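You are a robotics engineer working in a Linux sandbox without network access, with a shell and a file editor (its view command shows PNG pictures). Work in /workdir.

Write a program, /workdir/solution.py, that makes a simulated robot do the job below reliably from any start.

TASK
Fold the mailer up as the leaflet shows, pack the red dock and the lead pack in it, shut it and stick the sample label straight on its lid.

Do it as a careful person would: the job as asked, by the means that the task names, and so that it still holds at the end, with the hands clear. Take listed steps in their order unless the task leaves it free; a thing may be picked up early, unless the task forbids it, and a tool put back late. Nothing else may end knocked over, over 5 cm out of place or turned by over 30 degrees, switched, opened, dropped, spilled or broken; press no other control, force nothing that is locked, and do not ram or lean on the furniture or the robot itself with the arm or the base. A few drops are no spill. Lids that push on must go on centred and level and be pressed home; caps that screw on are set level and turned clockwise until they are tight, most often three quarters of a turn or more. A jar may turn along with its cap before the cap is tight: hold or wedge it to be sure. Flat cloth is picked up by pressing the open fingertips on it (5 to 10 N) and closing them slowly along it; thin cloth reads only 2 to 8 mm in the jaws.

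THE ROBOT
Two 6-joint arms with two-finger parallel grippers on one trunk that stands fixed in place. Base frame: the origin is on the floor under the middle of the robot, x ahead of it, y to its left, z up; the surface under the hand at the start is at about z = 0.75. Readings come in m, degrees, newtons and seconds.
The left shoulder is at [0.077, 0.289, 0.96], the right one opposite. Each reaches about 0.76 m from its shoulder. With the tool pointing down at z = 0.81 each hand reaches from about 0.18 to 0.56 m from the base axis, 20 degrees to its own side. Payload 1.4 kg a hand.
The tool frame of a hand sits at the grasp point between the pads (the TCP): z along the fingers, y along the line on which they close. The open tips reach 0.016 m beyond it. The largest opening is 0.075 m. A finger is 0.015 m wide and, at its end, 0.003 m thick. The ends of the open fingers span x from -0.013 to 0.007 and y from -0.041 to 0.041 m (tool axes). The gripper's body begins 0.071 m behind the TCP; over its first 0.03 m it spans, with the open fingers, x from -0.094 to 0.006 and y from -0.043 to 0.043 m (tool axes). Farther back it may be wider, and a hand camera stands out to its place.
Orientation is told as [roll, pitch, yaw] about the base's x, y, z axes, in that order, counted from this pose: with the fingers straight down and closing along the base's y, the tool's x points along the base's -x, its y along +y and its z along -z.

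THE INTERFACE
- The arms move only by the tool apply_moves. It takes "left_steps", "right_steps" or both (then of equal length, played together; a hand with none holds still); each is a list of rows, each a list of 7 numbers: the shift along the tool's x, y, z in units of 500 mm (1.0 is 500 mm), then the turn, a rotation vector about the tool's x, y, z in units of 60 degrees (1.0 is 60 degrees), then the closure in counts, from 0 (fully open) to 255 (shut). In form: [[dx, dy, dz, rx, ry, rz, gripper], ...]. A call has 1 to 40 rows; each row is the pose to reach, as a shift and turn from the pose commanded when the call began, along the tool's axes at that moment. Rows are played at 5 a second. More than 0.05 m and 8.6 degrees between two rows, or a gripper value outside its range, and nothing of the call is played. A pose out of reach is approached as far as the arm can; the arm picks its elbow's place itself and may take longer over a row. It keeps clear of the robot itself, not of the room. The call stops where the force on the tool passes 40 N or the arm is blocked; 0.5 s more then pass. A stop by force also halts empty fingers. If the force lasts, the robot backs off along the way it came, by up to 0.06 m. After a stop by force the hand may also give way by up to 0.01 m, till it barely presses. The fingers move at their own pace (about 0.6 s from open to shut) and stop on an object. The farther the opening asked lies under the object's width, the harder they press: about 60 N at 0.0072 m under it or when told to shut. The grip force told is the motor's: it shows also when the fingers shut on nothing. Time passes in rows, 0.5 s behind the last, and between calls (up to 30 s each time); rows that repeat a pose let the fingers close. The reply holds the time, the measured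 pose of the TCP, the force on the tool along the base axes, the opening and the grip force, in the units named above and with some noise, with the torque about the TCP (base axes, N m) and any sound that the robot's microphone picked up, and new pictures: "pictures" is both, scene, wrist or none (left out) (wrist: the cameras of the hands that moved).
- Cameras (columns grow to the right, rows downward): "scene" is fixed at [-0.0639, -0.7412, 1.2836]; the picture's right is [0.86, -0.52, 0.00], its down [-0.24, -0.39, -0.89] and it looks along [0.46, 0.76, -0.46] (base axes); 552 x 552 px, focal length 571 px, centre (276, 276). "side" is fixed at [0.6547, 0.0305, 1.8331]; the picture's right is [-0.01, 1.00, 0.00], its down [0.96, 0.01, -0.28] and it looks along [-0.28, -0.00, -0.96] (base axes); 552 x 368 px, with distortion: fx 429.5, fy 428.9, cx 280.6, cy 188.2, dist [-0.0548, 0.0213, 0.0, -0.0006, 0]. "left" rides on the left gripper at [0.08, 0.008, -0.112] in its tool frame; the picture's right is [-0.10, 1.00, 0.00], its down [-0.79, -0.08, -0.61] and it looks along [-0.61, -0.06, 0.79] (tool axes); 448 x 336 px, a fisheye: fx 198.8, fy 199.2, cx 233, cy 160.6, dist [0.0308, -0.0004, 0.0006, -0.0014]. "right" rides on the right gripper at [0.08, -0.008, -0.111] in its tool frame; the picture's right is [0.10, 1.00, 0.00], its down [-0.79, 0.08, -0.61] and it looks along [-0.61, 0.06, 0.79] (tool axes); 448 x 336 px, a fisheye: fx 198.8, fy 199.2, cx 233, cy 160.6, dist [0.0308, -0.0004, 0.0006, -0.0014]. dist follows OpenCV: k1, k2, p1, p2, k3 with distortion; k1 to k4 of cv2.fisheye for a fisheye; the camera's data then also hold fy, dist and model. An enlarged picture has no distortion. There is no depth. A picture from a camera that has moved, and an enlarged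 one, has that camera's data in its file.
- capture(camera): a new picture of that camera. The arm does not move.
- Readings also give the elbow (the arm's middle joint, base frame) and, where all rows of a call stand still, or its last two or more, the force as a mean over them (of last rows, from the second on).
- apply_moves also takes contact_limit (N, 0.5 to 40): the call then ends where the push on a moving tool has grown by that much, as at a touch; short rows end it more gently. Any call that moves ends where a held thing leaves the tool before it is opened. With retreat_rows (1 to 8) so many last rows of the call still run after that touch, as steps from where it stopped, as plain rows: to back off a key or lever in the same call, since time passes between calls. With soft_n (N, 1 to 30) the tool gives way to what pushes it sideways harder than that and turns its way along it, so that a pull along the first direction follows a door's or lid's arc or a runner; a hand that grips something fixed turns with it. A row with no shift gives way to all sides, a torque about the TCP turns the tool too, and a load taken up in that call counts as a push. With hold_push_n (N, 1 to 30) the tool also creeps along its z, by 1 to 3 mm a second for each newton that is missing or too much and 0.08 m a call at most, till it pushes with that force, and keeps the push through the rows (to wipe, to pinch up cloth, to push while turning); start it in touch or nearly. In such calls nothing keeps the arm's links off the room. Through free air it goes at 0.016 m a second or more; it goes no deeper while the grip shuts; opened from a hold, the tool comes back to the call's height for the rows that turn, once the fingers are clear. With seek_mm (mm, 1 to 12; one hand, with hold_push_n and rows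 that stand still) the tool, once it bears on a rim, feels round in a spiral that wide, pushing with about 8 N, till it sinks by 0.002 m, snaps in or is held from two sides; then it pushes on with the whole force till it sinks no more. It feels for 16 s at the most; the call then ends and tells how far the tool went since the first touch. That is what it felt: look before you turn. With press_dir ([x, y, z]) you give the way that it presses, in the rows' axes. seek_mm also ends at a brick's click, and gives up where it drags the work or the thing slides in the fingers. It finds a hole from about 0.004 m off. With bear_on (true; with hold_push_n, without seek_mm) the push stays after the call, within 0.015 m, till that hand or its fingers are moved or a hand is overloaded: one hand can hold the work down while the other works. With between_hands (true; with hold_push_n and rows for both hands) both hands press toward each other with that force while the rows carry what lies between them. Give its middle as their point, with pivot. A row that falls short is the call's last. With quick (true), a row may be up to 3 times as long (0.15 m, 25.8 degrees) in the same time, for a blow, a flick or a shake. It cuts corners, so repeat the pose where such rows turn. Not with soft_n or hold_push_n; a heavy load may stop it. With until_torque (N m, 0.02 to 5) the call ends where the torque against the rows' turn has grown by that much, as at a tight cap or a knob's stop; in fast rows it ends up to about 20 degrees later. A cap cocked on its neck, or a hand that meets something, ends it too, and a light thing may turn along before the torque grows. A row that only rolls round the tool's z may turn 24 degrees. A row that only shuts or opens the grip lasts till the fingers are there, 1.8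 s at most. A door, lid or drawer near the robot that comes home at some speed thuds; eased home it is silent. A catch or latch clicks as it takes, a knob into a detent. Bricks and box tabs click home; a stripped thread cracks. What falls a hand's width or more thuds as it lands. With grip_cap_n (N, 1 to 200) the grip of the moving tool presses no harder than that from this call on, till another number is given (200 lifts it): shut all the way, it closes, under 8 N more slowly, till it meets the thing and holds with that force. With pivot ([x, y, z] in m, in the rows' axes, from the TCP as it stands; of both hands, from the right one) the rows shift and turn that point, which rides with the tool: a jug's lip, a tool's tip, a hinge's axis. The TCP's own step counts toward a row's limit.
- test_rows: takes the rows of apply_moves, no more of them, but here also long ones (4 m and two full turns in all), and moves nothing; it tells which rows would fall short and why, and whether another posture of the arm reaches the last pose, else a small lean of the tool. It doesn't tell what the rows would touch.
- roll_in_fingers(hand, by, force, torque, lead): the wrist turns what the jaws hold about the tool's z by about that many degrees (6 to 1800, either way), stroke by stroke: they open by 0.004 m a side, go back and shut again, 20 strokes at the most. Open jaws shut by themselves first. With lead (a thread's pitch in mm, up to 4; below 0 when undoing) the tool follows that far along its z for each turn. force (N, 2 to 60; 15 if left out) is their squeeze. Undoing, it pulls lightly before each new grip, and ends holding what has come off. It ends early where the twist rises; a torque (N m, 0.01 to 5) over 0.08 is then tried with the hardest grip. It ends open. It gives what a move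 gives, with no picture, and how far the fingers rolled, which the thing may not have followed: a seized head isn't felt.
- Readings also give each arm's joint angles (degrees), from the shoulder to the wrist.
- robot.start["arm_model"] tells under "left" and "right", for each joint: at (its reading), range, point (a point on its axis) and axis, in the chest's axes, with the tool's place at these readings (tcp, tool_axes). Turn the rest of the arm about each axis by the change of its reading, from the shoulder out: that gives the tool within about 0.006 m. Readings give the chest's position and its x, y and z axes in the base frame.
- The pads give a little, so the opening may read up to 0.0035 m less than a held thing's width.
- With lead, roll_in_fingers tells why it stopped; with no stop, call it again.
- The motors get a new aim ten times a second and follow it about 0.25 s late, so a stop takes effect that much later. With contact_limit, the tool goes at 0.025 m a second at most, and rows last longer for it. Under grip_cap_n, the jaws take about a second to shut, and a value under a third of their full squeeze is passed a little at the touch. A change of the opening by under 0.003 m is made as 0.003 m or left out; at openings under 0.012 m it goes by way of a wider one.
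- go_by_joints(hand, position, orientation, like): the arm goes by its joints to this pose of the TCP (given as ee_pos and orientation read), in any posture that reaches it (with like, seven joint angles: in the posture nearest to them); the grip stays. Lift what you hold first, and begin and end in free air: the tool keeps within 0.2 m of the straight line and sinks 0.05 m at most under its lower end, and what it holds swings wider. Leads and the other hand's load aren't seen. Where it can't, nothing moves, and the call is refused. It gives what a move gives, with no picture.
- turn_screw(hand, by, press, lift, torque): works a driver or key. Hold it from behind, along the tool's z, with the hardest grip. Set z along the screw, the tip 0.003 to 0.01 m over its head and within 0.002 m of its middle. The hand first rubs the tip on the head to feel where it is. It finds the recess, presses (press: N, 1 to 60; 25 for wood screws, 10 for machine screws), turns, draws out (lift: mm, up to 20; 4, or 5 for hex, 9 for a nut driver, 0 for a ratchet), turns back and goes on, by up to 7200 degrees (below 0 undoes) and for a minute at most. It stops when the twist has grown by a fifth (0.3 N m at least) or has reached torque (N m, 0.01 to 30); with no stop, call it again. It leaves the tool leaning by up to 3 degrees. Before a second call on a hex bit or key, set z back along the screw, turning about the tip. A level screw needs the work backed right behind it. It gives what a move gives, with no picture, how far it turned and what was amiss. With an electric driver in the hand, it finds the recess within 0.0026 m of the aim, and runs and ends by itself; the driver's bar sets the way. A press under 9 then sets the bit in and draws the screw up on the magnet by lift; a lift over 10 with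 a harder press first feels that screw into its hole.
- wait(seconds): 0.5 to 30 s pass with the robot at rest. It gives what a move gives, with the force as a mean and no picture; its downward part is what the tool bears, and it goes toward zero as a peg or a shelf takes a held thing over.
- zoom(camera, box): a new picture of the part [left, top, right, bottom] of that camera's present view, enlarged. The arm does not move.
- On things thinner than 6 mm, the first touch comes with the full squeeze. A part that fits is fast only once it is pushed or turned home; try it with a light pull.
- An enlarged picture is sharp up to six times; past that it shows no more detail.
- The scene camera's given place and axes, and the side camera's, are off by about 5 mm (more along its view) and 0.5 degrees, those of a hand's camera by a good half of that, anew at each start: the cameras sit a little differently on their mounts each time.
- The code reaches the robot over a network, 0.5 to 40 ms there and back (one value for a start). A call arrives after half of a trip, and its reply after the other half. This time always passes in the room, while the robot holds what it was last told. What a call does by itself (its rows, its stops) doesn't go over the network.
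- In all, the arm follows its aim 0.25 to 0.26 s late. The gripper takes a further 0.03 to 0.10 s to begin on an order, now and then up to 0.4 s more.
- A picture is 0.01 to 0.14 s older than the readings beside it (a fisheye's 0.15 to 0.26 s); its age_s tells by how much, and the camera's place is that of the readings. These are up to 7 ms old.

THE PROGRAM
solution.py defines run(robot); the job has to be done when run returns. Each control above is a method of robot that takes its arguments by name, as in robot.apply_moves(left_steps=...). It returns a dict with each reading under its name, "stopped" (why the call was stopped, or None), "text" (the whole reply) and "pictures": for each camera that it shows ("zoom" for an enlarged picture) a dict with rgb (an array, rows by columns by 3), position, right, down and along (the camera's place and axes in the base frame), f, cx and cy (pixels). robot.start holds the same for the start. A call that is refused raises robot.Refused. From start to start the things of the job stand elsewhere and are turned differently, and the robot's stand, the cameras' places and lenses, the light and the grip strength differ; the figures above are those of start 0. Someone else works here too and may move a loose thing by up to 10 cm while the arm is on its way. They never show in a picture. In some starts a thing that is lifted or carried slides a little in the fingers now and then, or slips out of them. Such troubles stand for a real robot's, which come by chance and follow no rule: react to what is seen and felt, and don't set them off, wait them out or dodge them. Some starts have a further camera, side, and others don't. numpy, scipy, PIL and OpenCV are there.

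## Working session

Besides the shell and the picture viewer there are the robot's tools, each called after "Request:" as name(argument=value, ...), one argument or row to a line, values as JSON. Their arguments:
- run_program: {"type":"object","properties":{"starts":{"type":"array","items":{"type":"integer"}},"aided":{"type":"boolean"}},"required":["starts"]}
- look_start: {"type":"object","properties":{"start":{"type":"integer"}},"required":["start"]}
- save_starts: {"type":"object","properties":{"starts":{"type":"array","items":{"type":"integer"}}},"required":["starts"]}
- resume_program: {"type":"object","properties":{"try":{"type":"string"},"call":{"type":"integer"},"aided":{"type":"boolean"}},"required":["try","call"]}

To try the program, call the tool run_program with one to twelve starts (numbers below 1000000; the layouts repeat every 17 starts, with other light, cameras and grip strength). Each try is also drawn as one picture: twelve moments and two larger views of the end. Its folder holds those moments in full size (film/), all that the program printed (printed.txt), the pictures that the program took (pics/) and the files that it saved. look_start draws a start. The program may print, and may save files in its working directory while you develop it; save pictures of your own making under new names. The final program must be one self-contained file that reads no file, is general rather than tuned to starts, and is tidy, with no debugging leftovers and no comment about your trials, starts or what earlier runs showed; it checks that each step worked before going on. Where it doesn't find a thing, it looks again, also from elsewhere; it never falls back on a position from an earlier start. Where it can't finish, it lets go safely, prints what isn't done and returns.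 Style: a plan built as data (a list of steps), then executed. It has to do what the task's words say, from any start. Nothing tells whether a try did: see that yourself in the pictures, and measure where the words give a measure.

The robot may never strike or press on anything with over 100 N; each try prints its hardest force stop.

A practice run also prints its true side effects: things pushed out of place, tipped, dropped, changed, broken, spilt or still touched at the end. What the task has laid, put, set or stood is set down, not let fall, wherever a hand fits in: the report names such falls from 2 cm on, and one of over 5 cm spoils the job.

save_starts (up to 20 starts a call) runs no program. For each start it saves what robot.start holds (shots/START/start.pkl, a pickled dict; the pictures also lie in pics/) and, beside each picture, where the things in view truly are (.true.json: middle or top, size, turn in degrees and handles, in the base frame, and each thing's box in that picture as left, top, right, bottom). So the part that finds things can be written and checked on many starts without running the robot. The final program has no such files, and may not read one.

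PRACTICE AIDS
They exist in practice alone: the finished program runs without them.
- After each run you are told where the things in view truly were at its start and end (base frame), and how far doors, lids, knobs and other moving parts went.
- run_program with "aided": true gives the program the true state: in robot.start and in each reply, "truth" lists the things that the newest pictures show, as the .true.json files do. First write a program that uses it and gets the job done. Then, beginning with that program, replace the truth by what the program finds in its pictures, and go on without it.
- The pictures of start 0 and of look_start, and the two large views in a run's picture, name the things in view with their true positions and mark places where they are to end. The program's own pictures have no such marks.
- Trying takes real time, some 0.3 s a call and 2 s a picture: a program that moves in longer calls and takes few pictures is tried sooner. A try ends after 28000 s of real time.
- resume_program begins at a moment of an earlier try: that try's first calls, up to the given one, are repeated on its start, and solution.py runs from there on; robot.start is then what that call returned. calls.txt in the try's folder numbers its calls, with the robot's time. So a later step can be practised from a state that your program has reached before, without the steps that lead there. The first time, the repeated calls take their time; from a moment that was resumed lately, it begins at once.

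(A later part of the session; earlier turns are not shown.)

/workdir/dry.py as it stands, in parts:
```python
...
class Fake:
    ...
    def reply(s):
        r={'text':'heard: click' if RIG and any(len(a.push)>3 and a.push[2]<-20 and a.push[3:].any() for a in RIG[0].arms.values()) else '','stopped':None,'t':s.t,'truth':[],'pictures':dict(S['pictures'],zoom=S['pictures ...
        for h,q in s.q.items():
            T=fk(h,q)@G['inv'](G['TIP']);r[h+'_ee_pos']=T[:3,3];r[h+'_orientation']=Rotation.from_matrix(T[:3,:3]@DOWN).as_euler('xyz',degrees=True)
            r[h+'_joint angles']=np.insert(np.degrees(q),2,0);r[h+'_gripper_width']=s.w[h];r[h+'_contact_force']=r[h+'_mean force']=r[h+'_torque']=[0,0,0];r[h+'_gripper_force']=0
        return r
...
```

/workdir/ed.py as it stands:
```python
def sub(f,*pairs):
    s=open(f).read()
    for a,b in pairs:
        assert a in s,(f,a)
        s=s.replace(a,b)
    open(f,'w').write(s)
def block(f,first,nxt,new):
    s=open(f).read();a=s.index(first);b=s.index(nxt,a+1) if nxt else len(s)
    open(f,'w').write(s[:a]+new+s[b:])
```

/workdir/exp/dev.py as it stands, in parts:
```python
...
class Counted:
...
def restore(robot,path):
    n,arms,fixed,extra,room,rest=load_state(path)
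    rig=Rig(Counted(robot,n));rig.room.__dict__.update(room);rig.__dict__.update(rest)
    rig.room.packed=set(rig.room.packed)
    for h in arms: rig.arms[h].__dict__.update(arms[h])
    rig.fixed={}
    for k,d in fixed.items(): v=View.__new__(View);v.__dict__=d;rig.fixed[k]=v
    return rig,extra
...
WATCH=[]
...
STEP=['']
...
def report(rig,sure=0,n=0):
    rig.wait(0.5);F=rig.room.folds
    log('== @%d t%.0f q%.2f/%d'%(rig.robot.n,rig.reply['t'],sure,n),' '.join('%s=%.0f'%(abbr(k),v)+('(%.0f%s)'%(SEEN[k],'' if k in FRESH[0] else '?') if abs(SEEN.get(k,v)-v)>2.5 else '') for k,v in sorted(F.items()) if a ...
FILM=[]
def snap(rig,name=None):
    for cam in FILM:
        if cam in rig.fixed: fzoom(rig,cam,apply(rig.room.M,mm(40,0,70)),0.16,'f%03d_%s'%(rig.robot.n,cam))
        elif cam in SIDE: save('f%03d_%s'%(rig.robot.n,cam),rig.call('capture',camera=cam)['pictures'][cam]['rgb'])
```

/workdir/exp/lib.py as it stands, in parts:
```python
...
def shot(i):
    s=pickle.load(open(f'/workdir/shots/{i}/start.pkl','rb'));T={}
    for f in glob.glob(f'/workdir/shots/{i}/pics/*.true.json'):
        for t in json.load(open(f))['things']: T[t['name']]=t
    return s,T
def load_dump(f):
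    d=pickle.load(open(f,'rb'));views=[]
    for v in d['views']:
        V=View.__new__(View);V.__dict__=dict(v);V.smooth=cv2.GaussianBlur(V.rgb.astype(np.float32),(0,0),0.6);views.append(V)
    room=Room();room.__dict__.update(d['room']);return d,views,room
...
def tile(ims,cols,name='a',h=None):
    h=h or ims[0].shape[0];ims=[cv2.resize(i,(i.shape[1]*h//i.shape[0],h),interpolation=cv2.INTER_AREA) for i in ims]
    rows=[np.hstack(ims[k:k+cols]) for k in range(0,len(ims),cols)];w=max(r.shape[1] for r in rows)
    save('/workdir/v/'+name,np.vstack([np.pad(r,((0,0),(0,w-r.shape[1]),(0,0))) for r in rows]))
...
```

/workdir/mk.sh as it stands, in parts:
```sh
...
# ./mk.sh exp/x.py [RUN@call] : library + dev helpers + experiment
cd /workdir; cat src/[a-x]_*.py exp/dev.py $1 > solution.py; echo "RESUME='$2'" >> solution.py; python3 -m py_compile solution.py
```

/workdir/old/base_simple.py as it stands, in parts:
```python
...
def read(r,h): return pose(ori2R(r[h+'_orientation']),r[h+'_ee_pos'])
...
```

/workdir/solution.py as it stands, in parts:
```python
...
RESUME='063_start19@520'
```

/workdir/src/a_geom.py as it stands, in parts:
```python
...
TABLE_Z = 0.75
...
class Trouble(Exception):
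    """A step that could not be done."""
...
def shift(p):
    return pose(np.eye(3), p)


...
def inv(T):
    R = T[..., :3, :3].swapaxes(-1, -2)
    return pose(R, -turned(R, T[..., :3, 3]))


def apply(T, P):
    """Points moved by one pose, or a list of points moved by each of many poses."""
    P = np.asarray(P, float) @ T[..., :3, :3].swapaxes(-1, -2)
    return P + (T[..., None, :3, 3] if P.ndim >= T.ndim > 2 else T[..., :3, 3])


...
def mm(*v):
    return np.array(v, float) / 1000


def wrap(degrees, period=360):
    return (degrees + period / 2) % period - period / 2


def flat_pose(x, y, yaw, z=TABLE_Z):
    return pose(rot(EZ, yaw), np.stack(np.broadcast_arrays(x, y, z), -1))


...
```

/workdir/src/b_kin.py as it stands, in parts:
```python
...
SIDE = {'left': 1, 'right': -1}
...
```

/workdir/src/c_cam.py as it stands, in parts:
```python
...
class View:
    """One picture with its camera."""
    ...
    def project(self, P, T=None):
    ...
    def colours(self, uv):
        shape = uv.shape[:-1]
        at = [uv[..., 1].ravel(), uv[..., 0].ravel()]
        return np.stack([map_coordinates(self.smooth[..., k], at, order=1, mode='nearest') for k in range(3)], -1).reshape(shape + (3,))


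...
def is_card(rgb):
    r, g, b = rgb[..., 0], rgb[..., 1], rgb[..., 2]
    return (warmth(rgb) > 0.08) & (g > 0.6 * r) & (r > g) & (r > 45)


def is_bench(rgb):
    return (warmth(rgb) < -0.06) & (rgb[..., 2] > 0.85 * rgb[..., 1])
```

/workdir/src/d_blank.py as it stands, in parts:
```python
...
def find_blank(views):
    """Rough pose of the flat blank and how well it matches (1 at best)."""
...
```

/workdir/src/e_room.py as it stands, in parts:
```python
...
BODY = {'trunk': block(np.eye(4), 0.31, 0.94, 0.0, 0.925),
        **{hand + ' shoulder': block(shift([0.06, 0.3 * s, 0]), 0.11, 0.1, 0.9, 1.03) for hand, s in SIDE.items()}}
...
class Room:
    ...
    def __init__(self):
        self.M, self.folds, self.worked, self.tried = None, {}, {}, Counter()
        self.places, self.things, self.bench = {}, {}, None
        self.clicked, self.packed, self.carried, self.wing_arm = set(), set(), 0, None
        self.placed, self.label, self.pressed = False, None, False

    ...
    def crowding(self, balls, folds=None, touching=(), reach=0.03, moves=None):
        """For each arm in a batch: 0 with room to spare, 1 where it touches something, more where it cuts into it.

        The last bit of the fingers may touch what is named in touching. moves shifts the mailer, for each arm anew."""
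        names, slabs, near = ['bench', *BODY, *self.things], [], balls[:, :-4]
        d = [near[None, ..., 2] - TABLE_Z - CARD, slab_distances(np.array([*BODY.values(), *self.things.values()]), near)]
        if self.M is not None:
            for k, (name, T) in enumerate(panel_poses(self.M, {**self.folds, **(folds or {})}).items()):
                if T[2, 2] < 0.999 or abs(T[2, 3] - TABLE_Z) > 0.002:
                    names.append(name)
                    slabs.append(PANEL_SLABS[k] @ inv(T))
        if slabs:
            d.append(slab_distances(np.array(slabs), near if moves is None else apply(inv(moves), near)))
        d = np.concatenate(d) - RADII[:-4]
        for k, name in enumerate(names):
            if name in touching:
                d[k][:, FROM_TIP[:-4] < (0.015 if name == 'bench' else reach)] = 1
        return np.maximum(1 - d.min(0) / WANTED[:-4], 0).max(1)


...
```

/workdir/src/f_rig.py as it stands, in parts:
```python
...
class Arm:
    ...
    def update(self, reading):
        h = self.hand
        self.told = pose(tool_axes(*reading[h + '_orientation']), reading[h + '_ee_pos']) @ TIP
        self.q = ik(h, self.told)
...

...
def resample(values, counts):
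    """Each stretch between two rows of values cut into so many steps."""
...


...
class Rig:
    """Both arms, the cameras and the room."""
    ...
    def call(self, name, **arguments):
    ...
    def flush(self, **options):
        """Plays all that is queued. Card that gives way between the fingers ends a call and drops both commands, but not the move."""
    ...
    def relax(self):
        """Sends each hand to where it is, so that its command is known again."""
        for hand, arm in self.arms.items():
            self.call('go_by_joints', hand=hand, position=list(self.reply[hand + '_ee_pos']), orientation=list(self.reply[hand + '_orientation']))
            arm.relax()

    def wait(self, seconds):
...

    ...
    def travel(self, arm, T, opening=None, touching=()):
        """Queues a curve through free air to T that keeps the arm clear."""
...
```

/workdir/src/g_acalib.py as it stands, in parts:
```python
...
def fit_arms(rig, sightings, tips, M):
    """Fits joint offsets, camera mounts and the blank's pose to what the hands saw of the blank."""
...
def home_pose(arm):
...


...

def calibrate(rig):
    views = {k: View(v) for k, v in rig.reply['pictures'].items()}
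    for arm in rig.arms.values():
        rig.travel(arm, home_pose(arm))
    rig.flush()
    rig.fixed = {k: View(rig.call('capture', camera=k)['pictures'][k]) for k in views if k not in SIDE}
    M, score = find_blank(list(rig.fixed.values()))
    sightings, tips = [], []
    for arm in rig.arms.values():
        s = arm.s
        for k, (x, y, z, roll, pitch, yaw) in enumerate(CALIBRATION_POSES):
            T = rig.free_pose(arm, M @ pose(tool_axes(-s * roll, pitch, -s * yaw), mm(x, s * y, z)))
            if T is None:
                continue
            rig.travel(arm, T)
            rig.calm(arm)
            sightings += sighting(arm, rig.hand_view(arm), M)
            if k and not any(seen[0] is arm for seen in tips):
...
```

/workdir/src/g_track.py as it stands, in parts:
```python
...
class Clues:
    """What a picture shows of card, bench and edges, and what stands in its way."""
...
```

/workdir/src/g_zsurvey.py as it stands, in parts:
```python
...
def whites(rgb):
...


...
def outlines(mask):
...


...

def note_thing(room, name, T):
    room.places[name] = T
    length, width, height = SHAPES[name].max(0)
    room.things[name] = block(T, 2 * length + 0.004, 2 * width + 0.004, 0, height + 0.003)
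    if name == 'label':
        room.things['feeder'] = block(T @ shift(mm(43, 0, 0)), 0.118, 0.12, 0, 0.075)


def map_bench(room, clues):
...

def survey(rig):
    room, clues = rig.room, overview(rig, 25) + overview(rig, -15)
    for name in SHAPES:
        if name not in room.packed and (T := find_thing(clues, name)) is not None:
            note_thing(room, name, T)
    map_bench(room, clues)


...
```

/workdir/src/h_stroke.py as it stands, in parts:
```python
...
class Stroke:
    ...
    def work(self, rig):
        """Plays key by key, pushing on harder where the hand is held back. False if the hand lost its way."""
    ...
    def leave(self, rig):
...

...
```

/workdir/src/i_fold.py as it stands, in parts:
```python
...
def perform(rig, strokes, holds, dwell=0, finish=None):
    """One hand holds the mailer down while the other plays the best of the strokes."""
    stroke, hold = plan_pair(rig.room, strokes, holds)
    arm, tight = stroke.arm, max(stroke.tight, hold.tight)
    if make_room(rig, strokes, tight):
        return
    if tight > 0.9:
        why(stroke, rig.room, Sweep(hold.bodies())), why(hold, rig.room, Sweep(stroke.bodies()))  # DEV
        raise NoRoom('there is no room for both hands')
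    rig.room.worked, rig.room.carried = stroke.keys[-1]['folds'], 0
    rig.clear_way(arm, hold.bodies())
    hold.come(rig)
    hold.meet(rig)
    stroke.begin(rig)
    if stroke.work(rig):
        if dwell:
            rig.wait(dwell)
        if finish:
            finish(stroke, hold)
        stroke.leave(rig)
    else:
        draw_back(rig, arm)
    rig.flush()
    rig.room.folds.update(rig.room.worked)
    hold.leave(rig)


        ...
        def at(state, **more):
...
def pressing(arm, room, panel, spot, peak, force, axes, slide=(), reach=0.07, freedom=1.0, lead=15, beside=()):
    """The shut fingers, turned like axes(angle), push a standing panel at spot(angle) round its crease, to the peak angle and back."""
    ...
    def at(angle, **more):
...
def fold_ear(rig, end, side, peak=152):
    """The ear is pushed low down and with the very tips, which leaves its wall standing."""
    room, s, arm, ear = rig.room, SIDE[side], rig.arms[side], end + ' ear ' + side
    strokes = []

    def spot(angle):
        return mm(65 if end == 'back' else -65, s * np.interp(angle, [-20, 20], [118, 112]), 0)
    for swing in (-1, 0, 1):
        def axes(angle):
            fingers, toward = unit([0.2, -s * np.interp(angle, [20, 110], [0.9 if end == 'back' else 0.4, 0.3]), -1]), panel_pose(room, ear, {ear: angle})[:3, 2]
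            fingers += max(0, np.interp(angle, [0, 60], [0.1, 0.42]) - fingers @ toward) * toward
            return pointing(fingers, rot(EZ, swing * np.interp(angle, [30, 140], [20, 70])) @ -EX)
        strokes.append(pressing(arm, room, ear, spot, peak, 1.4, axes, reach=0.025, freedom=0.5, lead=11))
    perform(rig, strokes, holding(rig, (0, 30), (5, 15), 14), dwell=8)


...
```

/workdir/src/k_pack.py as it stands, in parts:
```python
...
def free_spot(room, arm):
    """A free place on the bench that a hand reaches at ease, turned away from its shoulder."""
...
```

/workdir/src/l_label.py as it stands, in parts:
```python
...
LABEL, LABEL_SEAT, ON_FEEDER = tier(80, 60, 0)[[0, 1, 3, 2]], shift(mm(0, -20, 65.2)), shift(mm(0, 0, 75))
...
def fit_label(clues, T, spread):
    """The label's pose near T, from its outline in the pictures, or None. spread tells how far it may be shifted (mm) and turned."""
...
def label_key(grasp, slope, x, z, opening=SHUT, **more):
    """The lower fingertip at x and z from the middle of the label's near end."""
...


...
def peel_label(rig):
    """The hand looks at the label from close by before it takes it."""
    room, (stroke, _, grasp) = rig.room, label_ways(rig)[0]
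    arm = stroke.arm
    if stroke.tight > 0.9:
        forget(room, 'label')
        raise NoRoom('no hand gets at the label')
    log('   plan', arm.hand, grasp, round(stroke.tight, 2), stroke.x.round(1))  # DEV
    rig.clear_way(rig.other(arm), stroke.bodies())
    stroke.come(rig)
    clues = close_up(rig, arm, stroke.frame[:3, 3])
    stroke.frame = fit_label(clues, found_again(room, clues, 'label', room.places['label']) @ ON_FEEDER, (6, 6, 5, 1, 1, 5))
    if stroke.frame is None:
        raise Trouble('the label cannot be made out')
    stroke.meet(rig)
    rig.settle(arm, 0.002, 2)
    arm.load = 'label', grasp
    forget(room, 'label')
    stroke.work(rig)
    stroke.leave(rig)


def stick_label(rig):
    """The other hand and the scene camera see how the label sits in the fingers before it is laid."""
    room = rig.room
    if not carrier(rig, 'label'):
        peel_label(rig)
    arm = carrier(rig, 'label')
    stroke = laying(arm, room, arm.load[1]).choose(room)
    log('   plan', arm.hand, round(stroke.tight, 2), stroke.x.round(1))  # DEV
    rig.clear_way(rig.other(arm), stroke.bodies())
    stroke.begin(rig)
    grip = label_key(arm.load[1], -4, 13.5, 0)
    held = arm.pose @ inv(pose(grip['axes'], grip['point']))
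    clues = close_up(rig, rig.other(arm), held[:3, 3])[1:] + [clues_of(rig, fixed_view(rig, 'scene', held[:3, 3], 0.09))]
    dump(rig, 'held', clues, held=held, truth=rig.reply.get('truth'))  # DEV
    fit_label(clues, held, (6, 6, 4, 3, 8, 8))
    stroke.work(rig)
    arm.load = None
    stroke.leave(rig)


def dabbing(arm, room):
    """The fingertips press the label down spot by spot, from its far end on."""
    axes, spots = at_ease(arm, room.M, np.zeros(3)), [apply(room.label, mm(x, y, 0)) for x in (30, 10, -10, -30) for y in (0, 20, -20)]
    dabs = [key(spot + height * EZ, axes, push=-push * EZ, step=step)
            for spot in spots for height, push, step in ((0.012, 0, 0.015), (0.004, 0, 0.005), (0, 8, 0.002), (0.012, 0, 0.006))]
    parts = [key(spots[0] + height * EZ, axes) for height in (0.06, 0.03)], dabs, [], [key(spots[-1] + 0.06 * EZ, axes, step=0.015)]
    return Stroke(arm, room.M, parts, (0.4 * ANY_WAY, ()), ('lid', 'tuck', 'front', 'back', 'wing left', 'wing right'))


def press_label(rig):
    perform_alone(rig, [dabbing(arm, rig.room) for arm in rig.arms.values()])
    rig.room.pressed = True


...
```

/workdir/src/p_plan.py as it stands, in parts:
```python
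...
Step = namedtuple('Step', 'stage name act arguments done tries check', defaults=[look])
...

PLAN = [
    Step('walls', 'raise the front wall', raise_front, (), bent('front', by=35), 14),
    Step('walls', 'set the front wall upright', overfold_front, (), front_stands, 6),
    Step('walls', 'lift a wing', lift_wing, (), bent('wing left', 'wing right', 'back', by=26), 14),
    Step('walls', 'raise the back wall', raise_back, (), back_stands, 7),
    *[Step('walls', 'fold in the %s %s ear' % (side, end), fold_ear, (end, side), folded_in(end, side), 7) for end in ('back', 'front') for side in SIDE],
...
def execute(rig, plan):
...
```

Request:
resume_program(
  try="063_start19",
  call=520,
  aided=true,
)

```text
start 19: the program ran to its end; ended at 1016 s after 144 calls; force stops 1, the hardest at 40 N; side effects: none; picture: runs/073_start19/film.png
truly, at the start (base frame, m): mailer middle [0.443, -0.196, 0.751], turned -73.0 degrees; red dock middle [0.367, -0.479, 0.778], turned 34.0 degrees; mailer inside top [0.447, -0.195, 0.752], turned -73.0 degrees; lead pack middle [0.319, -0.399, 0.764], turned 28.0 degrees; sample label middle [0.545, 0.19, 0.825], turned -109.0 degrees; mailer left front ear middle [0.336, -0.124, 0.751], turned to -0.0 degrees (shut 90.0, open 0.0); mailer left inner wall middle [0.391, -0.023, 0.751], turned to -0.0 degrees (shut 90.0, open 0.0); mailer left wall top middle [0.401, -0.055, 0.751], turned to -0.0 degrees (shut 90.0, open 0.0); sample tray middle [0.344, -0.44, 0.756], turned 31.0 degrees; mailer right front ear middle [0.395, -0.316, 0.751], turned to -0.0 degrees (shut 90.0, open 0.0); mailer front wall middle [0.364, -0.22, 0.751], turned to 0.0 degrees (shut 90.0, open 0.0); mailer left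 outer wall middle [0.411, -0.088, 0.751], turned to -0.0 degrees (shut 90.0, open 0.0); mailer right outer wall middle [0.476, -0.305, 0.751], turned to -0.0 degrees (shut 90.0, open 0.0); mailer left back ear middle [0.492, -0.076, 0.751], turned to 0.0 degrees (shut 90.0, open 0.0); mailer right wall top middle [0.486, -0.337, 0.751], turned to -0.0 degrees (shut 90.0, open 0.0); mailer right inner wall middle [0.496, -0.369, 0.751], turned to -0.0 degrees (shut 90.0, open 0.0)
truly, at the end (base frame, m): mailer middle [0.378, -0.004, 0.751], turned -97.0 degrees; red dock middle [0.39, 0.019, 0.776], turned 86.0 degrees; mailer inside top [0.382, -0.005, 0.752], turned -97.0 degrees; lead pack middle [0.381, -0.031, 0.762], turned 83.0 degrees; sample label middle [0.376, -0.026, 0.815], turned -97.0 degrees; mailer lid middle [0.378, -0.004, 0.813], turned to 90.7 degrees (shut 90.0, open 0.0); mailer back wall middle [0.428, -0.01, 0.783], turned to 91.0 degrees (shut 90.0, open 0.0); mailer right wall top middle [0.369, -0.082, 0.815], turned to 90.9 degrees (shut 90.0, open 0.0); mailer right lid wing middle [0.37, -0.074, 0.79], turned to 94.5 degrees (shut 90.0, open 0.0); mailer right inner wall middle [0.369, -0.08, 0.784], turned to 88.5 degrees (shut 90.0, open 0.0); mailer right outer wall middle [0.369, -0.085, 0.783], turned to 89.6 degrees (shut 90.0, open 0.0); mailer tuck flap middle [0.329, 0.001, 0.783], turned to 88.9 degrees (shut 90.0, open 0.0); mailer front wall middle [0.327, 0.002, 0.783], turned to 89.4 degrees (shut 90.0, open 0.0); mailer right front ear middle [0.34, -0.079, 0.782], turned to 89.5 degrees (shut 90.0, open 0.0); mailer left lid wing middle [0.386, 0.065, 0.79], turned to 96.7 degrees (shut 90.0, open 0.0); mailer left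 wall top middle [0.387, 0.074, 0.815], turned to 95.1 degrees (shut 90.0, open 0.0)
truly, parts that move: mailer left front ear turns from 90 (shut) to 0 (open) degrees: -0 at the start, -0 to 90.1 on the way, 89.5 at the end; mailer left inner wall turns from 90 (shut) to 0 (open) degrees: -0 at the start, -0 to 89.1 on the way, 84.3 at the end; mailer left wall top turns from 90 (shut) to 0 (open) degrees: -0 at the start, -0 to 96.3 on the way, 95.1 at the end; mailer right front ear turns from 90 (shut) to 0 (open) degrees: -0 at the start, -0 to 89.5 on the way, 89.5 at the end; mailer front wall turns from 90 (shut) to 0 (open) degrees: 0 at the start, 0 to 90 on the way, 89.4 at the end; mailer left outer wall turns from 90 (shut) to 0 (open) degrees: -0 at the start, -0 to 90.4 on the way, 89.6 at the end; mailer right outer wall turns from 90 (shut) to 0 (open) degrees: -0 at the start, -0 to 89.6 on the way, 89.6 at the end; mailer left back ear turns from 90 (shut) to 0 (open) degrees: 0 at the start, 0 to 90.1 on the way, 89.5 at the end
```

```bash
cd /workdir && grep -v '^     \|^    feel' runs/073_start19/log.txt | sed 's/back=.*lid=/lid=/; s/ OL=.*tuck/ tuck/' | cut -c1-150
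```

```text
   find tray 2.2
   find pack 2.4
   find dock 0.8
   find label 3.4
## place the mailer
   place 0.0 1.3 0.0 [0.375 0.001] 0
== @535 t825 q0.77/1 lid=-60 tuck=83 WL=97 WR=99(95) M 380 2 -1
## pack the pack
   plan right 26 0.0 [0.]
   find pack 0.9
   close [0.7 0.2] -0.1
   load 35.2 12.3
   plan right 0.16 [-0.6]
   load 35.2 12.3
   near 0.81 [-4.3 -0.  -0.2] [ 0.4 -0.   0.7]
== @554 t855 q0.78/1 lid=-60 tuck=82 WL=97 WR=98(95) M 379 2 -1
   find pack 2.6
   inside pack [  7.4 -21.4] -0.8
   find dock 3.0
   inside dock [ -10.7 -463.3] 115.8
## pack the dock
   plan right 26 0.0 [0.]
   find dock 0.4
   close [13.5 -4.1] 8.7
   load 40.4 22.2
   plan right 0.0 [0.]
   load 40.4 22.6
   near 0.76 [-5.5  1.8  1.2] [-0.7  0.5  0. ]
== @575 t888 q0.76/1 lid=-60 tuck=82 WL=97 WR=98(95) M 381 1 -1
   find pack 2.7
   inside pack [  4.3 -20.4] -0.7
   find dock -0.1
   inside dock [ 5.6 28.4] 2.2
## stand the lid up
   plan right 0 0.16 [2.  0.1 0.1 1.8 0.5 0.7] 0.0 [0. 0. 0.]
   near 0.8 [-2.1  0.   0.3] [-0.3 -0.6  0.6]
== @595 t921 q0.64/1 lid=9 tuck=82 WL=97 WR=97 M 380 0 -1
## shut the lid
   plan right 0.04 [ 1.4 -0.1]
   near 0.52 [-1.8 -2.4  5.5] [-1.8  0.2  0.3]
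== @617 t953 q0.64/1 lid=91 tuck=90 WL=90(97) WR=90(94) M 377 1 -7
## stick the label on
   plan left (1, 0) 0.0 [0.]
   find label 1.5
   close [9.6 6.1] 1.4
   label fits [0.55 0.67 0.82 0.82]
   label fits [0.55 0.55 0.88 0.89]
   label [ 5.3 -2.1 -4.6  1.   0.2 -0.1]
   plan left 0.0 [0.]
   near 0.69 [ 2.8 -3.8  2.4] [-0.7  0.7 -0.6]
   label fits [0.55]
   label fits [0.55]
== @648 t1000 q0.77/1 lid=91 tuck=90 WL=90(97) WR=90(94) M 374 -1 -6
   label fits [0.55 0.69 0.89 0.89 0.89]
   label fits [0.1  0.25 0.55 0.99 0.99 0.99 0.99]
   label [ 6.2 -1.6 -0.4 -0.6 -0.8 -1.1]
## press the label down
   plan left 0.0 [0. 0. 0.]
   near 0.71 [ 2.  -4.6  3. ] [-1.   0.1  0.1]
   ! 655 stops so far: 1, the hardest at 40 N
   ! 655 stopped in row 7 (left hand): the force on the tool passed its limit at 40 N (the readings are from after the stop); the commanded pose is no
   ! 656 stops so far: 1, the hardest at 40 N
   ! 657 stops so far: 1, the hardest at 40 N
   ! 661 stops so far: 1, the hardest at 40 N
== @661 t1015 q0.78/1 lid=91 tuck=90 WL=90(97) WR=90(94) M 378 -1 -7
   ! 662 stops so far: 1, the hardest at 40 N
   label fits [0.52 0.55 0.67 0.7 ]
   label fits [0.55 0.55 0.83 0.84]
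   label [ 0.4 -4.1 -2.5  0.6 -1.5  0. ]
```

View /workdir/runs/073_start19/film.png

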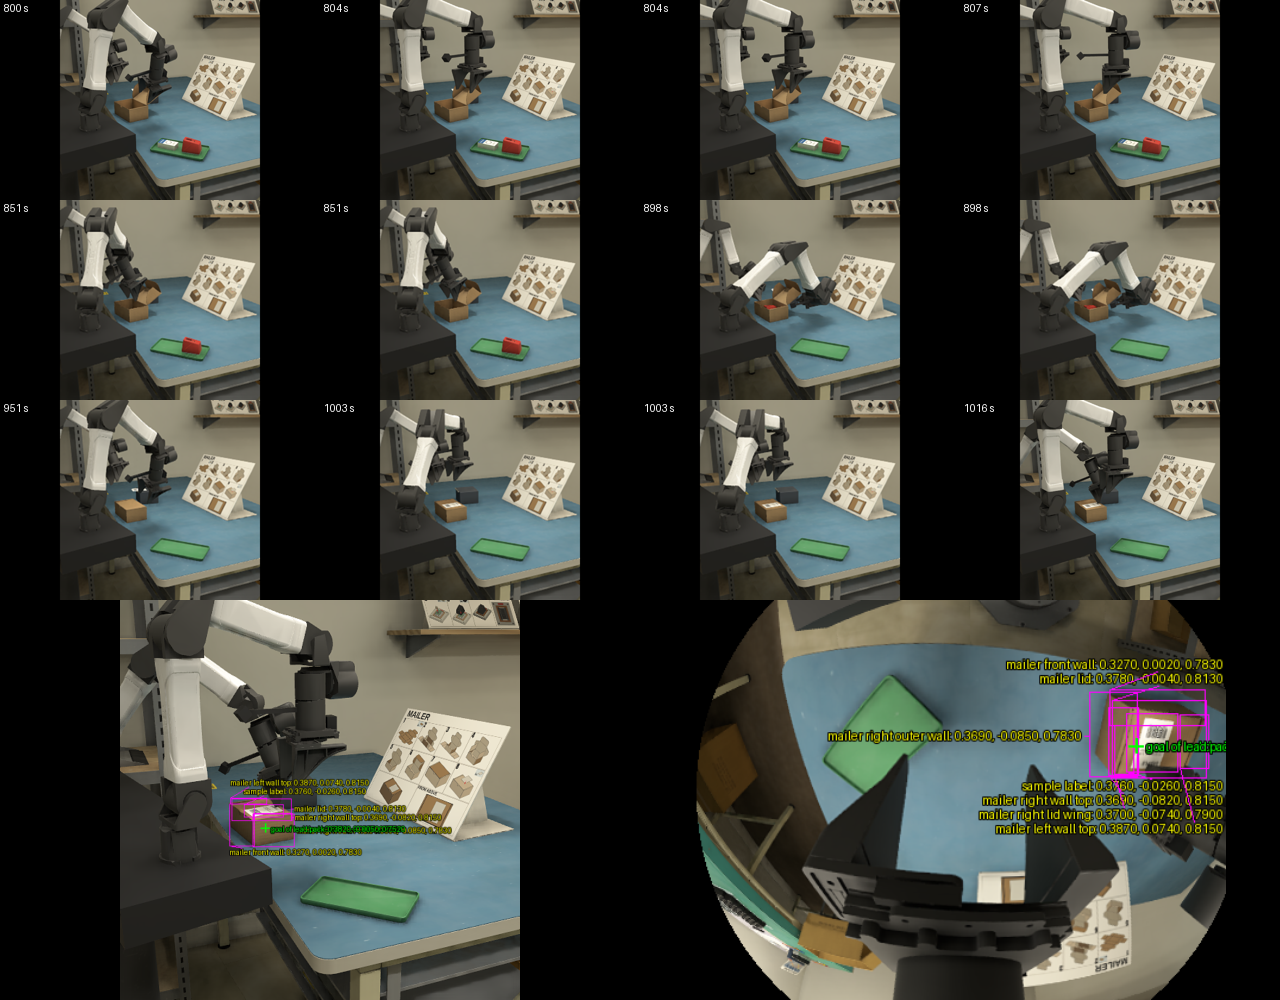

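```bash
cd /workdir && cat > /tmp/t.py <<'EOF'
exec(open('/workdir/exp/lib.py').read())
log=print
d,views,room=load_dump(glob.glob(sys.argv[1]+'/held_*.pkl')[0])
clues=[Clues(v,d['balls'],room.things.values()) for v in views]
T=d['held'];ims=[];T2=fit_label(clues,T,(6,6,4,3,8,8))
for c in clues:
    im=c.view.rgb.copy();im[c.maps[...,2]==0]//=2
    for o in outlines(whites(c.view.smooth)[2]&(c.maps[...,2]>0)): im[o[:,1],o[:,0]]=(255,0,0)
    uv=c.view.project(apply(T,resample(np.r_[LABEL,LABEL[:1]],[8]*4)))
    for p in uv: cv2.circle(im,tuple(np.int32(p.round())),2,(0,255,0),-1)
    ims.append(im)
tile(ims,2)
EOF
rm -f v/a.png; python3 /tmp/t.py runs/073_start19
```

```text
   label fits [0.55]
   label fits [0.55]
```

View /workdir/v/a.png

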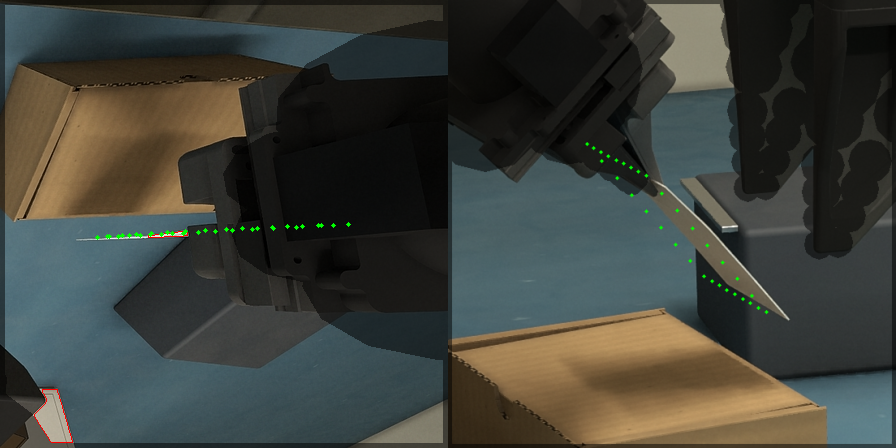

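```bash
cd /workdir && python3 - <<'EOF'
from ed import *
f='src/l_label.py'
block(f,"    grip = label_key(","    stroke.work(rig)\n    arm.load = None","")
sub(f,('''    """The other hand and the scene camera see how the label sits in the fingers before it is laid."""\n''',''),
("((0.012, 0, 0.015), (0.004, 0, 0.005), (0, 8, 0.002), (0.012, 0, 0.006))","((0.009, 0, 0.01), (0, 1.5, 0.0016), (0, 4, 1), (0, 7, 1), (0, 7, 1), (0.009, 0, 0.004))"),
("    rig.room.pressed = True","    rig.flush()\n    rig.room.pressed = True"))
sub('src/i_fold.py',("""    stroke.leave(rig)
    rig.room.folds.update(rig.room.worked)
""","""    stroke.leave(rig)
    rig.room.folds.update(rig.room.worked)
"""))
EOF
grep -A12 '^## fold in the .* back ear' runs/062_start{26,19,17,20}/log.txt -h | grep -v 'feel\|near' | cut -c1-125 | head -90
```

```text
## fold in the left back ear
   plan left 0 0.28 [ 0.  -1.2  0.6 -0.4 -0.2 -0.5] 0.36 [ 0.7  0.5 -0.6  0.2 -0.2]
     3 @164 [10. -1.  6.] [0.] 16 [8] 90/85 w 0 0
     4 @165 [ 2. -3.  4.] [-1.] 28 [29] 90/83 w 0 0
     5 @166 [ 2. -0.  3.] [-0.9] 53 [49] 90/79 w 0 0
     6 @167 [-0.  0.  1.] [-0.9] 78 [70] 90/82 w 0 0
     7 @168 [-0.  2.  1.] [-0.9] 109 [90] 90/82 w 0 0
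     8 @169 [ 1. -1.  0.] [-1.2] 124 [111] 90/76 w 0 0
     9 @170 [1. 0. 0.] [-1.] 143 [131] 90/74 w 0 0
     10 @171 [ 1. -1.  1.] [-0.9] 158 [152] 90/74 w 0 0
== @178 t283 q0.75/1 back=74 BEL=95 BER=-14 front=90 FEL=-13 FER=-11 lid=-51 WL=40 M 359 35 -8
## fold in the right back ear
   plan right 3 1.0 [-0.6 -1.2 -1.5 -0.5 -0.1  0.8] 1.11 [-0.6  0.   0.2 -0.2  0.4]
   place 12.9 1.7 1.11 [0.34  0.058] -7
   plan left 0.0 [0.]
     6 @182 [-2.  3.  1.] [] -99 [] 90/74 w 2 0
     7 @183 [-2.  2.  2.] [] -99 [] 90/74 w 2 0
== @188 t302 q0.76/1 back=74 BEL=95 BER=-13 front=90 FEL=-13 FER=-12 lid=-51 WL=40 M 342 56 -8
## fold in the right back ear
   plan right 3 0.35 [ 0.5 -1.1 -1.2  0.2  0.3  1.3] 0.61 [-0.5  0.4  0.4 -0.5  0.3]
   place 3.8 4.1 0.61 [0.354 0.05 ] 1
   plan left 0.0 [0.]
     6 @193 [ 4. -2.  0.] [] -99 [] 91/74 w 2 0
     7 @194 [ 4. -3.  1.] [] -99 [] 91/74 w 2 0
== @199 t324 q0.73/1 back=74 BEL=95 BER=-14 front=90 FEL=-12 FER=-11 lid=-51 WL=40 M 352 53 1
## fold in the right back ear
   plan right 0 0.44 [ 0.3 -0.1 -1.3  1.3  0.1  0.2] 0.37 [-0.4  0.  -0.2 -0.2  0.2]
     3 @203 [15.  2.  9.] [0.] 13 [7] 90/73 w 0 0
     4 @204 [ 7.  6. 10.] [-1.5] 14 [28] 90/70 w 0 0
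     5 @205 [ 3. 12. 11.] [-1.5] 23 [48] 90/66 w 0 0
     6 @206 [21.  7. 11.] [-0.2] 58 [69] 90/74 w 0 0
     7 @207 [ 7. -6.  0.] [-0.1] 97 [90] 90/58 w 0 0
     8 @208 [-1. -3. -2.] [-0.9] 112 [111] 90/47 w 0 0
     9 @209 [5. 4. 2.] [-1.2] 121 [131] 90/54 w 0 0
     10 @210 [4. 6. 4.] [-0.5] 140 [152] 90/51 w 0 0
     10 @211 [1. 4. 3.] [0.2] 144 [152] 90/45 w 0 0
== @218 t359 q0.78/1 back=50 BEL=95 BER=88 front=90 FEL=-12 FER=-11 lid=-51 WL=40 M 352 51 1
--
## fold in the right back ear
   plan right 0 0.03 [ 0.5  0.1  0.   0.1 -0.   0.2] 0.29 [-0.  -0.4  0.4  0.4 -0.7]
     3 @455 [ -7. -15. -15.] [0.] 117 [94] 81/57 w 0 0
     4 @456 [-6. -2. -6.] [-1.6] 116 [113] 81/57 w 0 0
     5 @457 [-1.  3. -4.] [-1.8] 126 [133] 81/57 w 0 0
     6 @458 [-3.  1. -6.] [-1.4] 146 [152] 81/53 w 0 0
== @465 t774 q0.75/1 back=53 BEL=86 BER=89 front=81 FEL=88 FER=92 IL=79(74) lid=-57 OL=58 TL=30(34) WL=38 M 384 55 -34
Traceback (most recent call last):
  File "solution.py", line 2152, in run
    try: main(robot)
  File "solution.py", line 2166, in main
    execute(rig,PLAN)
--
## fold in the left back ear
   plan left 3 0.98 [ 0.6 -2.   1.7 -0.1 -0.6 -0.2] 0.22 [ 2.9  0.3 -0.5  0.5 -0.3]
   place 24.2 1.8 0.98 [ 0.344 -0.107] -7
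why left [ 0.6 -2.   1.7 -0.1 -0.6 -0.2]
  key 2 room 1.0 ball36@[107. 142.  93.] strain 0.0  other 0.0
  key 3 room 1.0 ball22@[ 49. 129.  35.] strain 0.0  other 0.0
  key 4 room 0.6 ball22@[ 31. 125.  36.] strain 0.0  other 0.0
  key 6 room 0.8 ball26@[ 17. 101.  51.] strain 0.0  other 0.0
  key 7 room 0.9 ball26@[ 6. 81. 45.] strain 0.0  other 0.0
  key 8 room 0.8 ball26@[ 8. 63. 45.] strain 0.0  other 0.0
  key 9 room 0.6 ball47@[-46.  27.  88.] strain 0.0  other 0.0
  key 10 room 0.8 ball47@[-41.  19.  83.] strain 0.0  other 0.0
  key 11 room 0.5 ball47@[-47.  30.  89.] strain 0.0  other 0.0
--
## fold in the left back ear
   plan left 3 0.95 [ 0.5 -2.8  1.9 -1.4 -0.3 -0.4] 0.19 [ 1.4  0.2 -0.4  0.4 -0.4]
   place 17.7 1.8 0.95 [ 0.412 -0.117] -8
   plan left 0.0 [0.]
     6 @173 [ 0. -2. -2.] [] -99 [] 88/80 w 2 0
     7 @174 [-1. -3. -2.] [] -99 [] 88/80 w 2 0
== @179 t280 q0.74/1 back=81 BEL=-14 BER=-14 front=87 FEL=-10 FER=-9 lid=-51 WR=35 M 412 -114 -8
## fold in the left back ear
   plan left 3 0.95 [-0.5 -1.2  1.3 -0.5  0.6  0.1] 0.65 [ 0.7 -0.2  0.2  0.1 -0.4]
   place 12.3 8.1 0.95 [ 0.379 -0.11 ] 1
   plan left 0.0 [0.]
     6 @183 [-8. -2. -3.] [] -99 [] 86/80 w 2 0
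     7 @184 [-10.  -1.  -3.] [] -99 [] 85/79 w 2 0
== @189 t299 q0.75/1 back=81 BEL=-14 BER=-14 front=81(85?) FEL=-10 FER=-9 lid=-52 WR=35 M 392 -112 0
## fold in the left back ear
   plan left 0 0.31 [-0.5 -1.4  1.2 -0.1  0.3 -0.2] 0.0 [ 1.6 -0.  -0.1 -0.2 -0.7]
     3 @193 [ 3. -3.  6.] [0.] 7 [7] 82/79 w 0 0
     4 @194 [ 4. -3.  5.] [-0.2] 28 [28] 82/80 w 0 0
     5 @195 [5. 2. 3.] [-0.3] 56 [48] 82/77 w 0 0
     6 @196 [2. 1. 4.] [-0.9] 74 [69] 82/74 w 0 0
     7 @197 [-2.  2. -5.] [-0.9] 102 [90] 82/72 w 0 0
     8 @198 [-2.  3. -4.] [-1.1] 123 [111] 82/72 w 0 0
     9 @199 [ 1. -0. -1.] [-1.4] 134 [131] 82/72 w 0 0
     10 @200 [ 1. -2. -1.] [-1.2] 150 [152] 82/72 w 0 0
== @207 t332 q0.73/1 back=73 BEL=89 BER=-15 front=81 FEL=-11 FER=-8(-11) lid=-51 WR=37 M 391 -110 0
```

```bash
cd /workdir && cat > /tmp/t.py <<'EOF'
exec(open('/workdir/exp/lib.py').read())
ims=[]
for i in (1,2,3,5,10,16):
    s,T=shot(i);my=T['mailer']['yaw']+90;t=T['sample label'];y=wrap(t['yaw']+90-my,180)+my;F=flat_pose(*t['centre'][:2],y)
    print(i,t['centre'],y,'base in label frame',(inv(F)[:2,3]*1e3).round())
    V=View(s['pictures']['side']);im=V.rgb.copy()
    for z in (0,.2):
        cv2.circle(im,tuple(np.int32(V.project(apply(F,mm(-175,185,z*1e3))))),3,(255,0,0),-1)
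    cv2.putText(im,str(i),(5,20),0,.7,(255,255,0),2);ims.append(im)
tile(ims,3,h=290)
EOF
rm -f v/a.png; python3 /tmp/t.py
```

```text
1 [0.56, 0.38, 0.825] -48.0 base in label frame [ -92. -670.]
2 [0.545, 0.189, 0.825] -19.0 base in label frame [-454. -356.]
3 [0.351, 0.412, 0.825] -22.0 base in label frame [-171. -513.]
5 [0.277, 0.476, 0.825] 30.0 base in label frame [-478. -274.]
10 [0.218, 0.475, 0.825] -1.0 base in label frame [-210. -479.]
16 [0.047, 0.607, 0.825] 58.0 base in label frame [-540. -282.]
```

View /workdir/v/a.png

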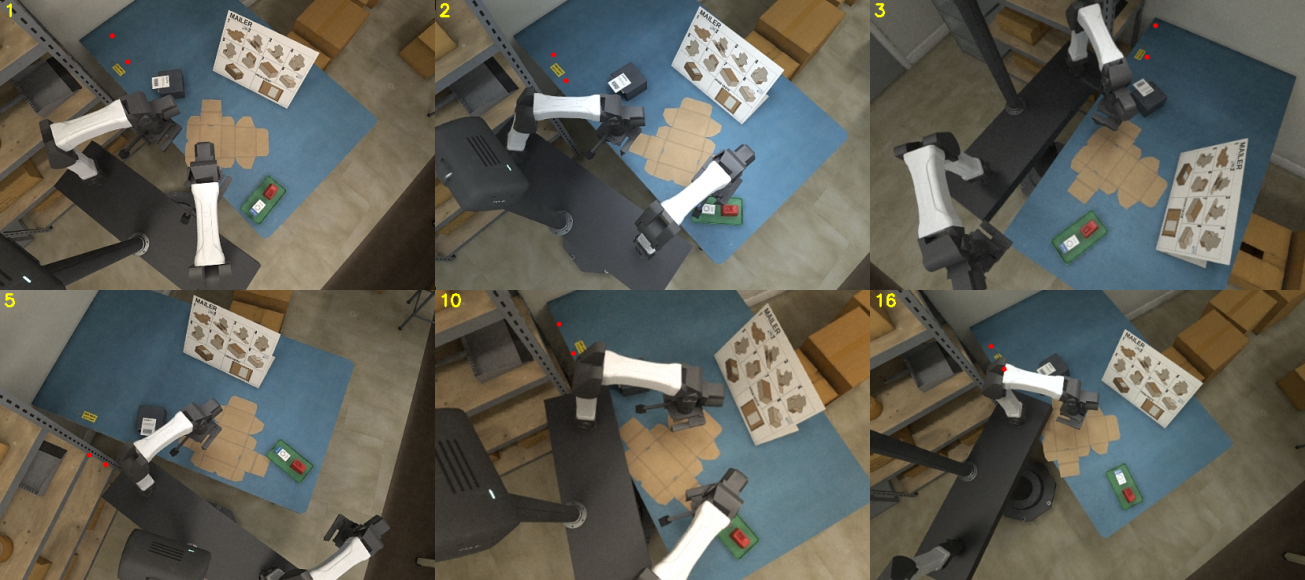

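```bash
cd /workdir && cat > /tmp/t.py <<'EOF'
exec(open('/workdir/exp/lib.py').read())
ims=[]
xs,ys=np.arange(0.7,-0.2,-.003),np.arange(0.9,0.1,-.003)
G=np.stack(np.meshgrid(xs,ys,[TABLE_Z],indexing='ij'),-1)[:,:,0]
for cam in('side','scene'):
  for i in (1,2,3,5,14):
    s,T=shot(i);V=View(s['pictures'][cam if cam in s['pictures'] else 'left']);im=np.uint8(np.clip(V.colours(V.project(G))/255,0,1)**.6*255).copy()
    for x in np.arange(-.1,.7,.1):
        for y in np.arange(.2,.9,.1): cv2.circle(im,(int((.9-y)/.003),int((.7-x)/.003)),2 if abs(x)<.01 or abs(y-.5)<.01 else 1,(255,0,0),-1)
    cv2.putText(im,str(i),(5,20),0,.7,(255,255,0),2);ims.append(im)
tile(ims,5)
EOF
rm -f v/a.png; python3 /tmp/t.py
```

```text
(no output)
```

View /workdir/v/a.png

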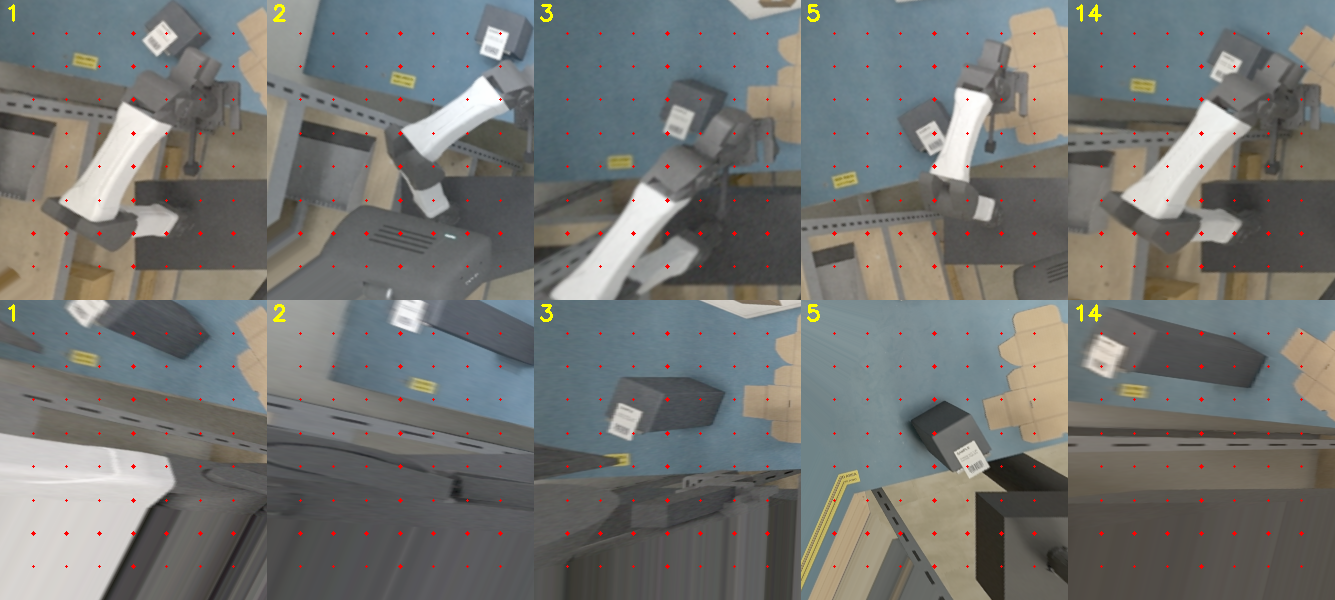

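```bash
cd /workdir && python3 - <<'EOF'
from ed import *
sub('src/g_zsurvey.py',("""0.118, 0.12, 0, 0.075)
""","""0.118, 0.12, 0, 0.075)
        room.unseen = block(shift([T[0, 3] - 0.65, max(T[1, 3] + 0.12, 0.375) + 0.5, 0]), 1, 1, 0, 2)
"""),("def note_thing(room, name, T):\n",'def note_thing(room, name, T):\n    """The arms keep off the room beside the robot that lies farther out than the feeder: it is not looked at."""\n'))
sub('src/e_room.py',("['bench', *BODY, *self.things]","['bench', 'unseen', *BODY, *self.things]"),("np.array([*BODY.values(), *self.things","np.array([self.unseen, *BODY.values(), *self.things"),
("self.places, self.things, self.bench = {}, {}, None","self.places, self.things, self.bench, self.unseen = {}, {}, None, BODY['trunk']"))
sub('src/f_rig.py',("""            self.call('go_by_joints', hand=hand, position=list(self.reply[hand + '_ee_pos']), orientation=list(self.reply[hand + '_orientation']))
""","""            with contextlib.suppress(self.robot.Refused):
                self.call('go_by_joints', hand=hand, position=list(self.reply[hand + '_ee_pos']), orientation=list(self.reply[hand + '_orientation']))
"""))
sub('src/i_fold.py',("pressing(arm, room, ear, spot, peak, 1.4,","pressing(arm, room, ear, spot, peak, 0.45,"),("mm(65 if end == 'back' else -65,","mm(70 if end == 'back' else -66,"))
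f='src/g_acalib.py'
block(f,'def calibrate(rig):','    sightings, tips = [], []','''def fixed_views(rig):
    """Pictures from the fixed cameras, with the hands out of their way."""
    for arm in rig.arms.values():
        rig.travel(arm, home_pose(arm))
    rig.flush()
    return {camera: View(rig.call('capture', camera=camera)['pictures'][camera]) for camera in rig.robot.start['pictures'] if camera not in SIDE}


def card_moved(before, after):
    was, now = before.smooth, after.smooth
    return (is_card(was) & is_bench(now)).sum() > 120 and (is_bench(was) & is_card(now)).sum() > 120


def calibrate(rig):
    """The hands look at the flat blank from several sides, which tells where it lies and how far the arms' readings are off."""
    before = fixed_views(rig)
    M, score = find_blank(list(before.values()))
    log('blank', round(score, 2))  # DEV
''')
sub(f,("""        rig.travel(arm, home_pose(arm))
    M, r = fit_arms(rig, sightings, tips, M)
    log('cal', len(sightings), len(tips), np.sqrt((r[27:] ** 2).mean()))  # DEV
""","""        rig.travel(arm, home_pose(arm))
    rig.fixed = fixed_views(rig)
    if len(sightings) < 4 or any(card_moved(before[camera], view) for camera, view in rig.fixed.items()):
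        raise Trouble('the blank was not seen lying still')
    M, r = fit_arms(rig, sightings, tips, M)
    log('cal', len(sightings), len(tips), np.sqrt((r[27:] ** 2).mean()), [(is_card(before[c].smooth) & is_bench(v.smooth)).sum() for c, v in rig.fixed.items()])  # DEV
"""))
f='src/p_plan.py'
sub(f,("PLAN = [\n","PLAN = [\n    Step('setup', 'find the blank', calibrate, (), lambda room: room.M is not None, 3, survey),\n"))
sub('src/g_zsurvey.py',("def survey(rig):\n","def survey(rig):\n    if rig.room.M is None:\n        return\n"))
sub('exp/dev.py',("    rig.wait(0.5);F=rig.room.folds\n","    rig.wait(0.5);F=rig.room.folds;assert rig.reply['t']<TMAX[0]\n"),("FILM=[]\n","FILM=[];FILMED=[''];TMAX=[1e9]\n"),("    for cam in FILM:\n","    for cam in FILM*any(w in STEP[0] for w in FILMED):\n"))
EOF
cat > exp/k1.py <<'EOF'
def main(robot):
    rig=restore(robot,RESUME)[0] if RESUME else Rig(Counted(robot))
    WATCH[:]=['front','back'];FILM[:]=['scene'];FILMED[:]=['right back ear'];TMAX[0]=1500
    execute(rig,PLAN)
EOF
./dr.sh exp/k1.py 062_start19@44 400 | grep '^##\|TROUBLE\|Error\|dry' | cut -c1-40 | tr '\n' ';'; ./mk.sh exp/k1.py
```

```text
dry ok, t=572 ;## raise the front wall;## raise the front wall;## set the front wall upright;## lift a wing;## lift a wing;## lift a wing;## raise the back wall;## fold in the left back ear;## fold in the right back ear;## fold in the left front ear;## fold in the right front ear;## kink the left flap;## roll in the left wall;## kink the right flap;## roll in the right wall;## bend the tuck;## bend the tuck;## bend the left wing;## crease the left wing;## crease the right wing;## crease the right wing;## place the mailer;## place the mailer;## pack the pack;## pack the dock;## stand the lid up;## shut the lid;## stick the label on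;TROUBLE no hand gets at the label;## press the label down;
```

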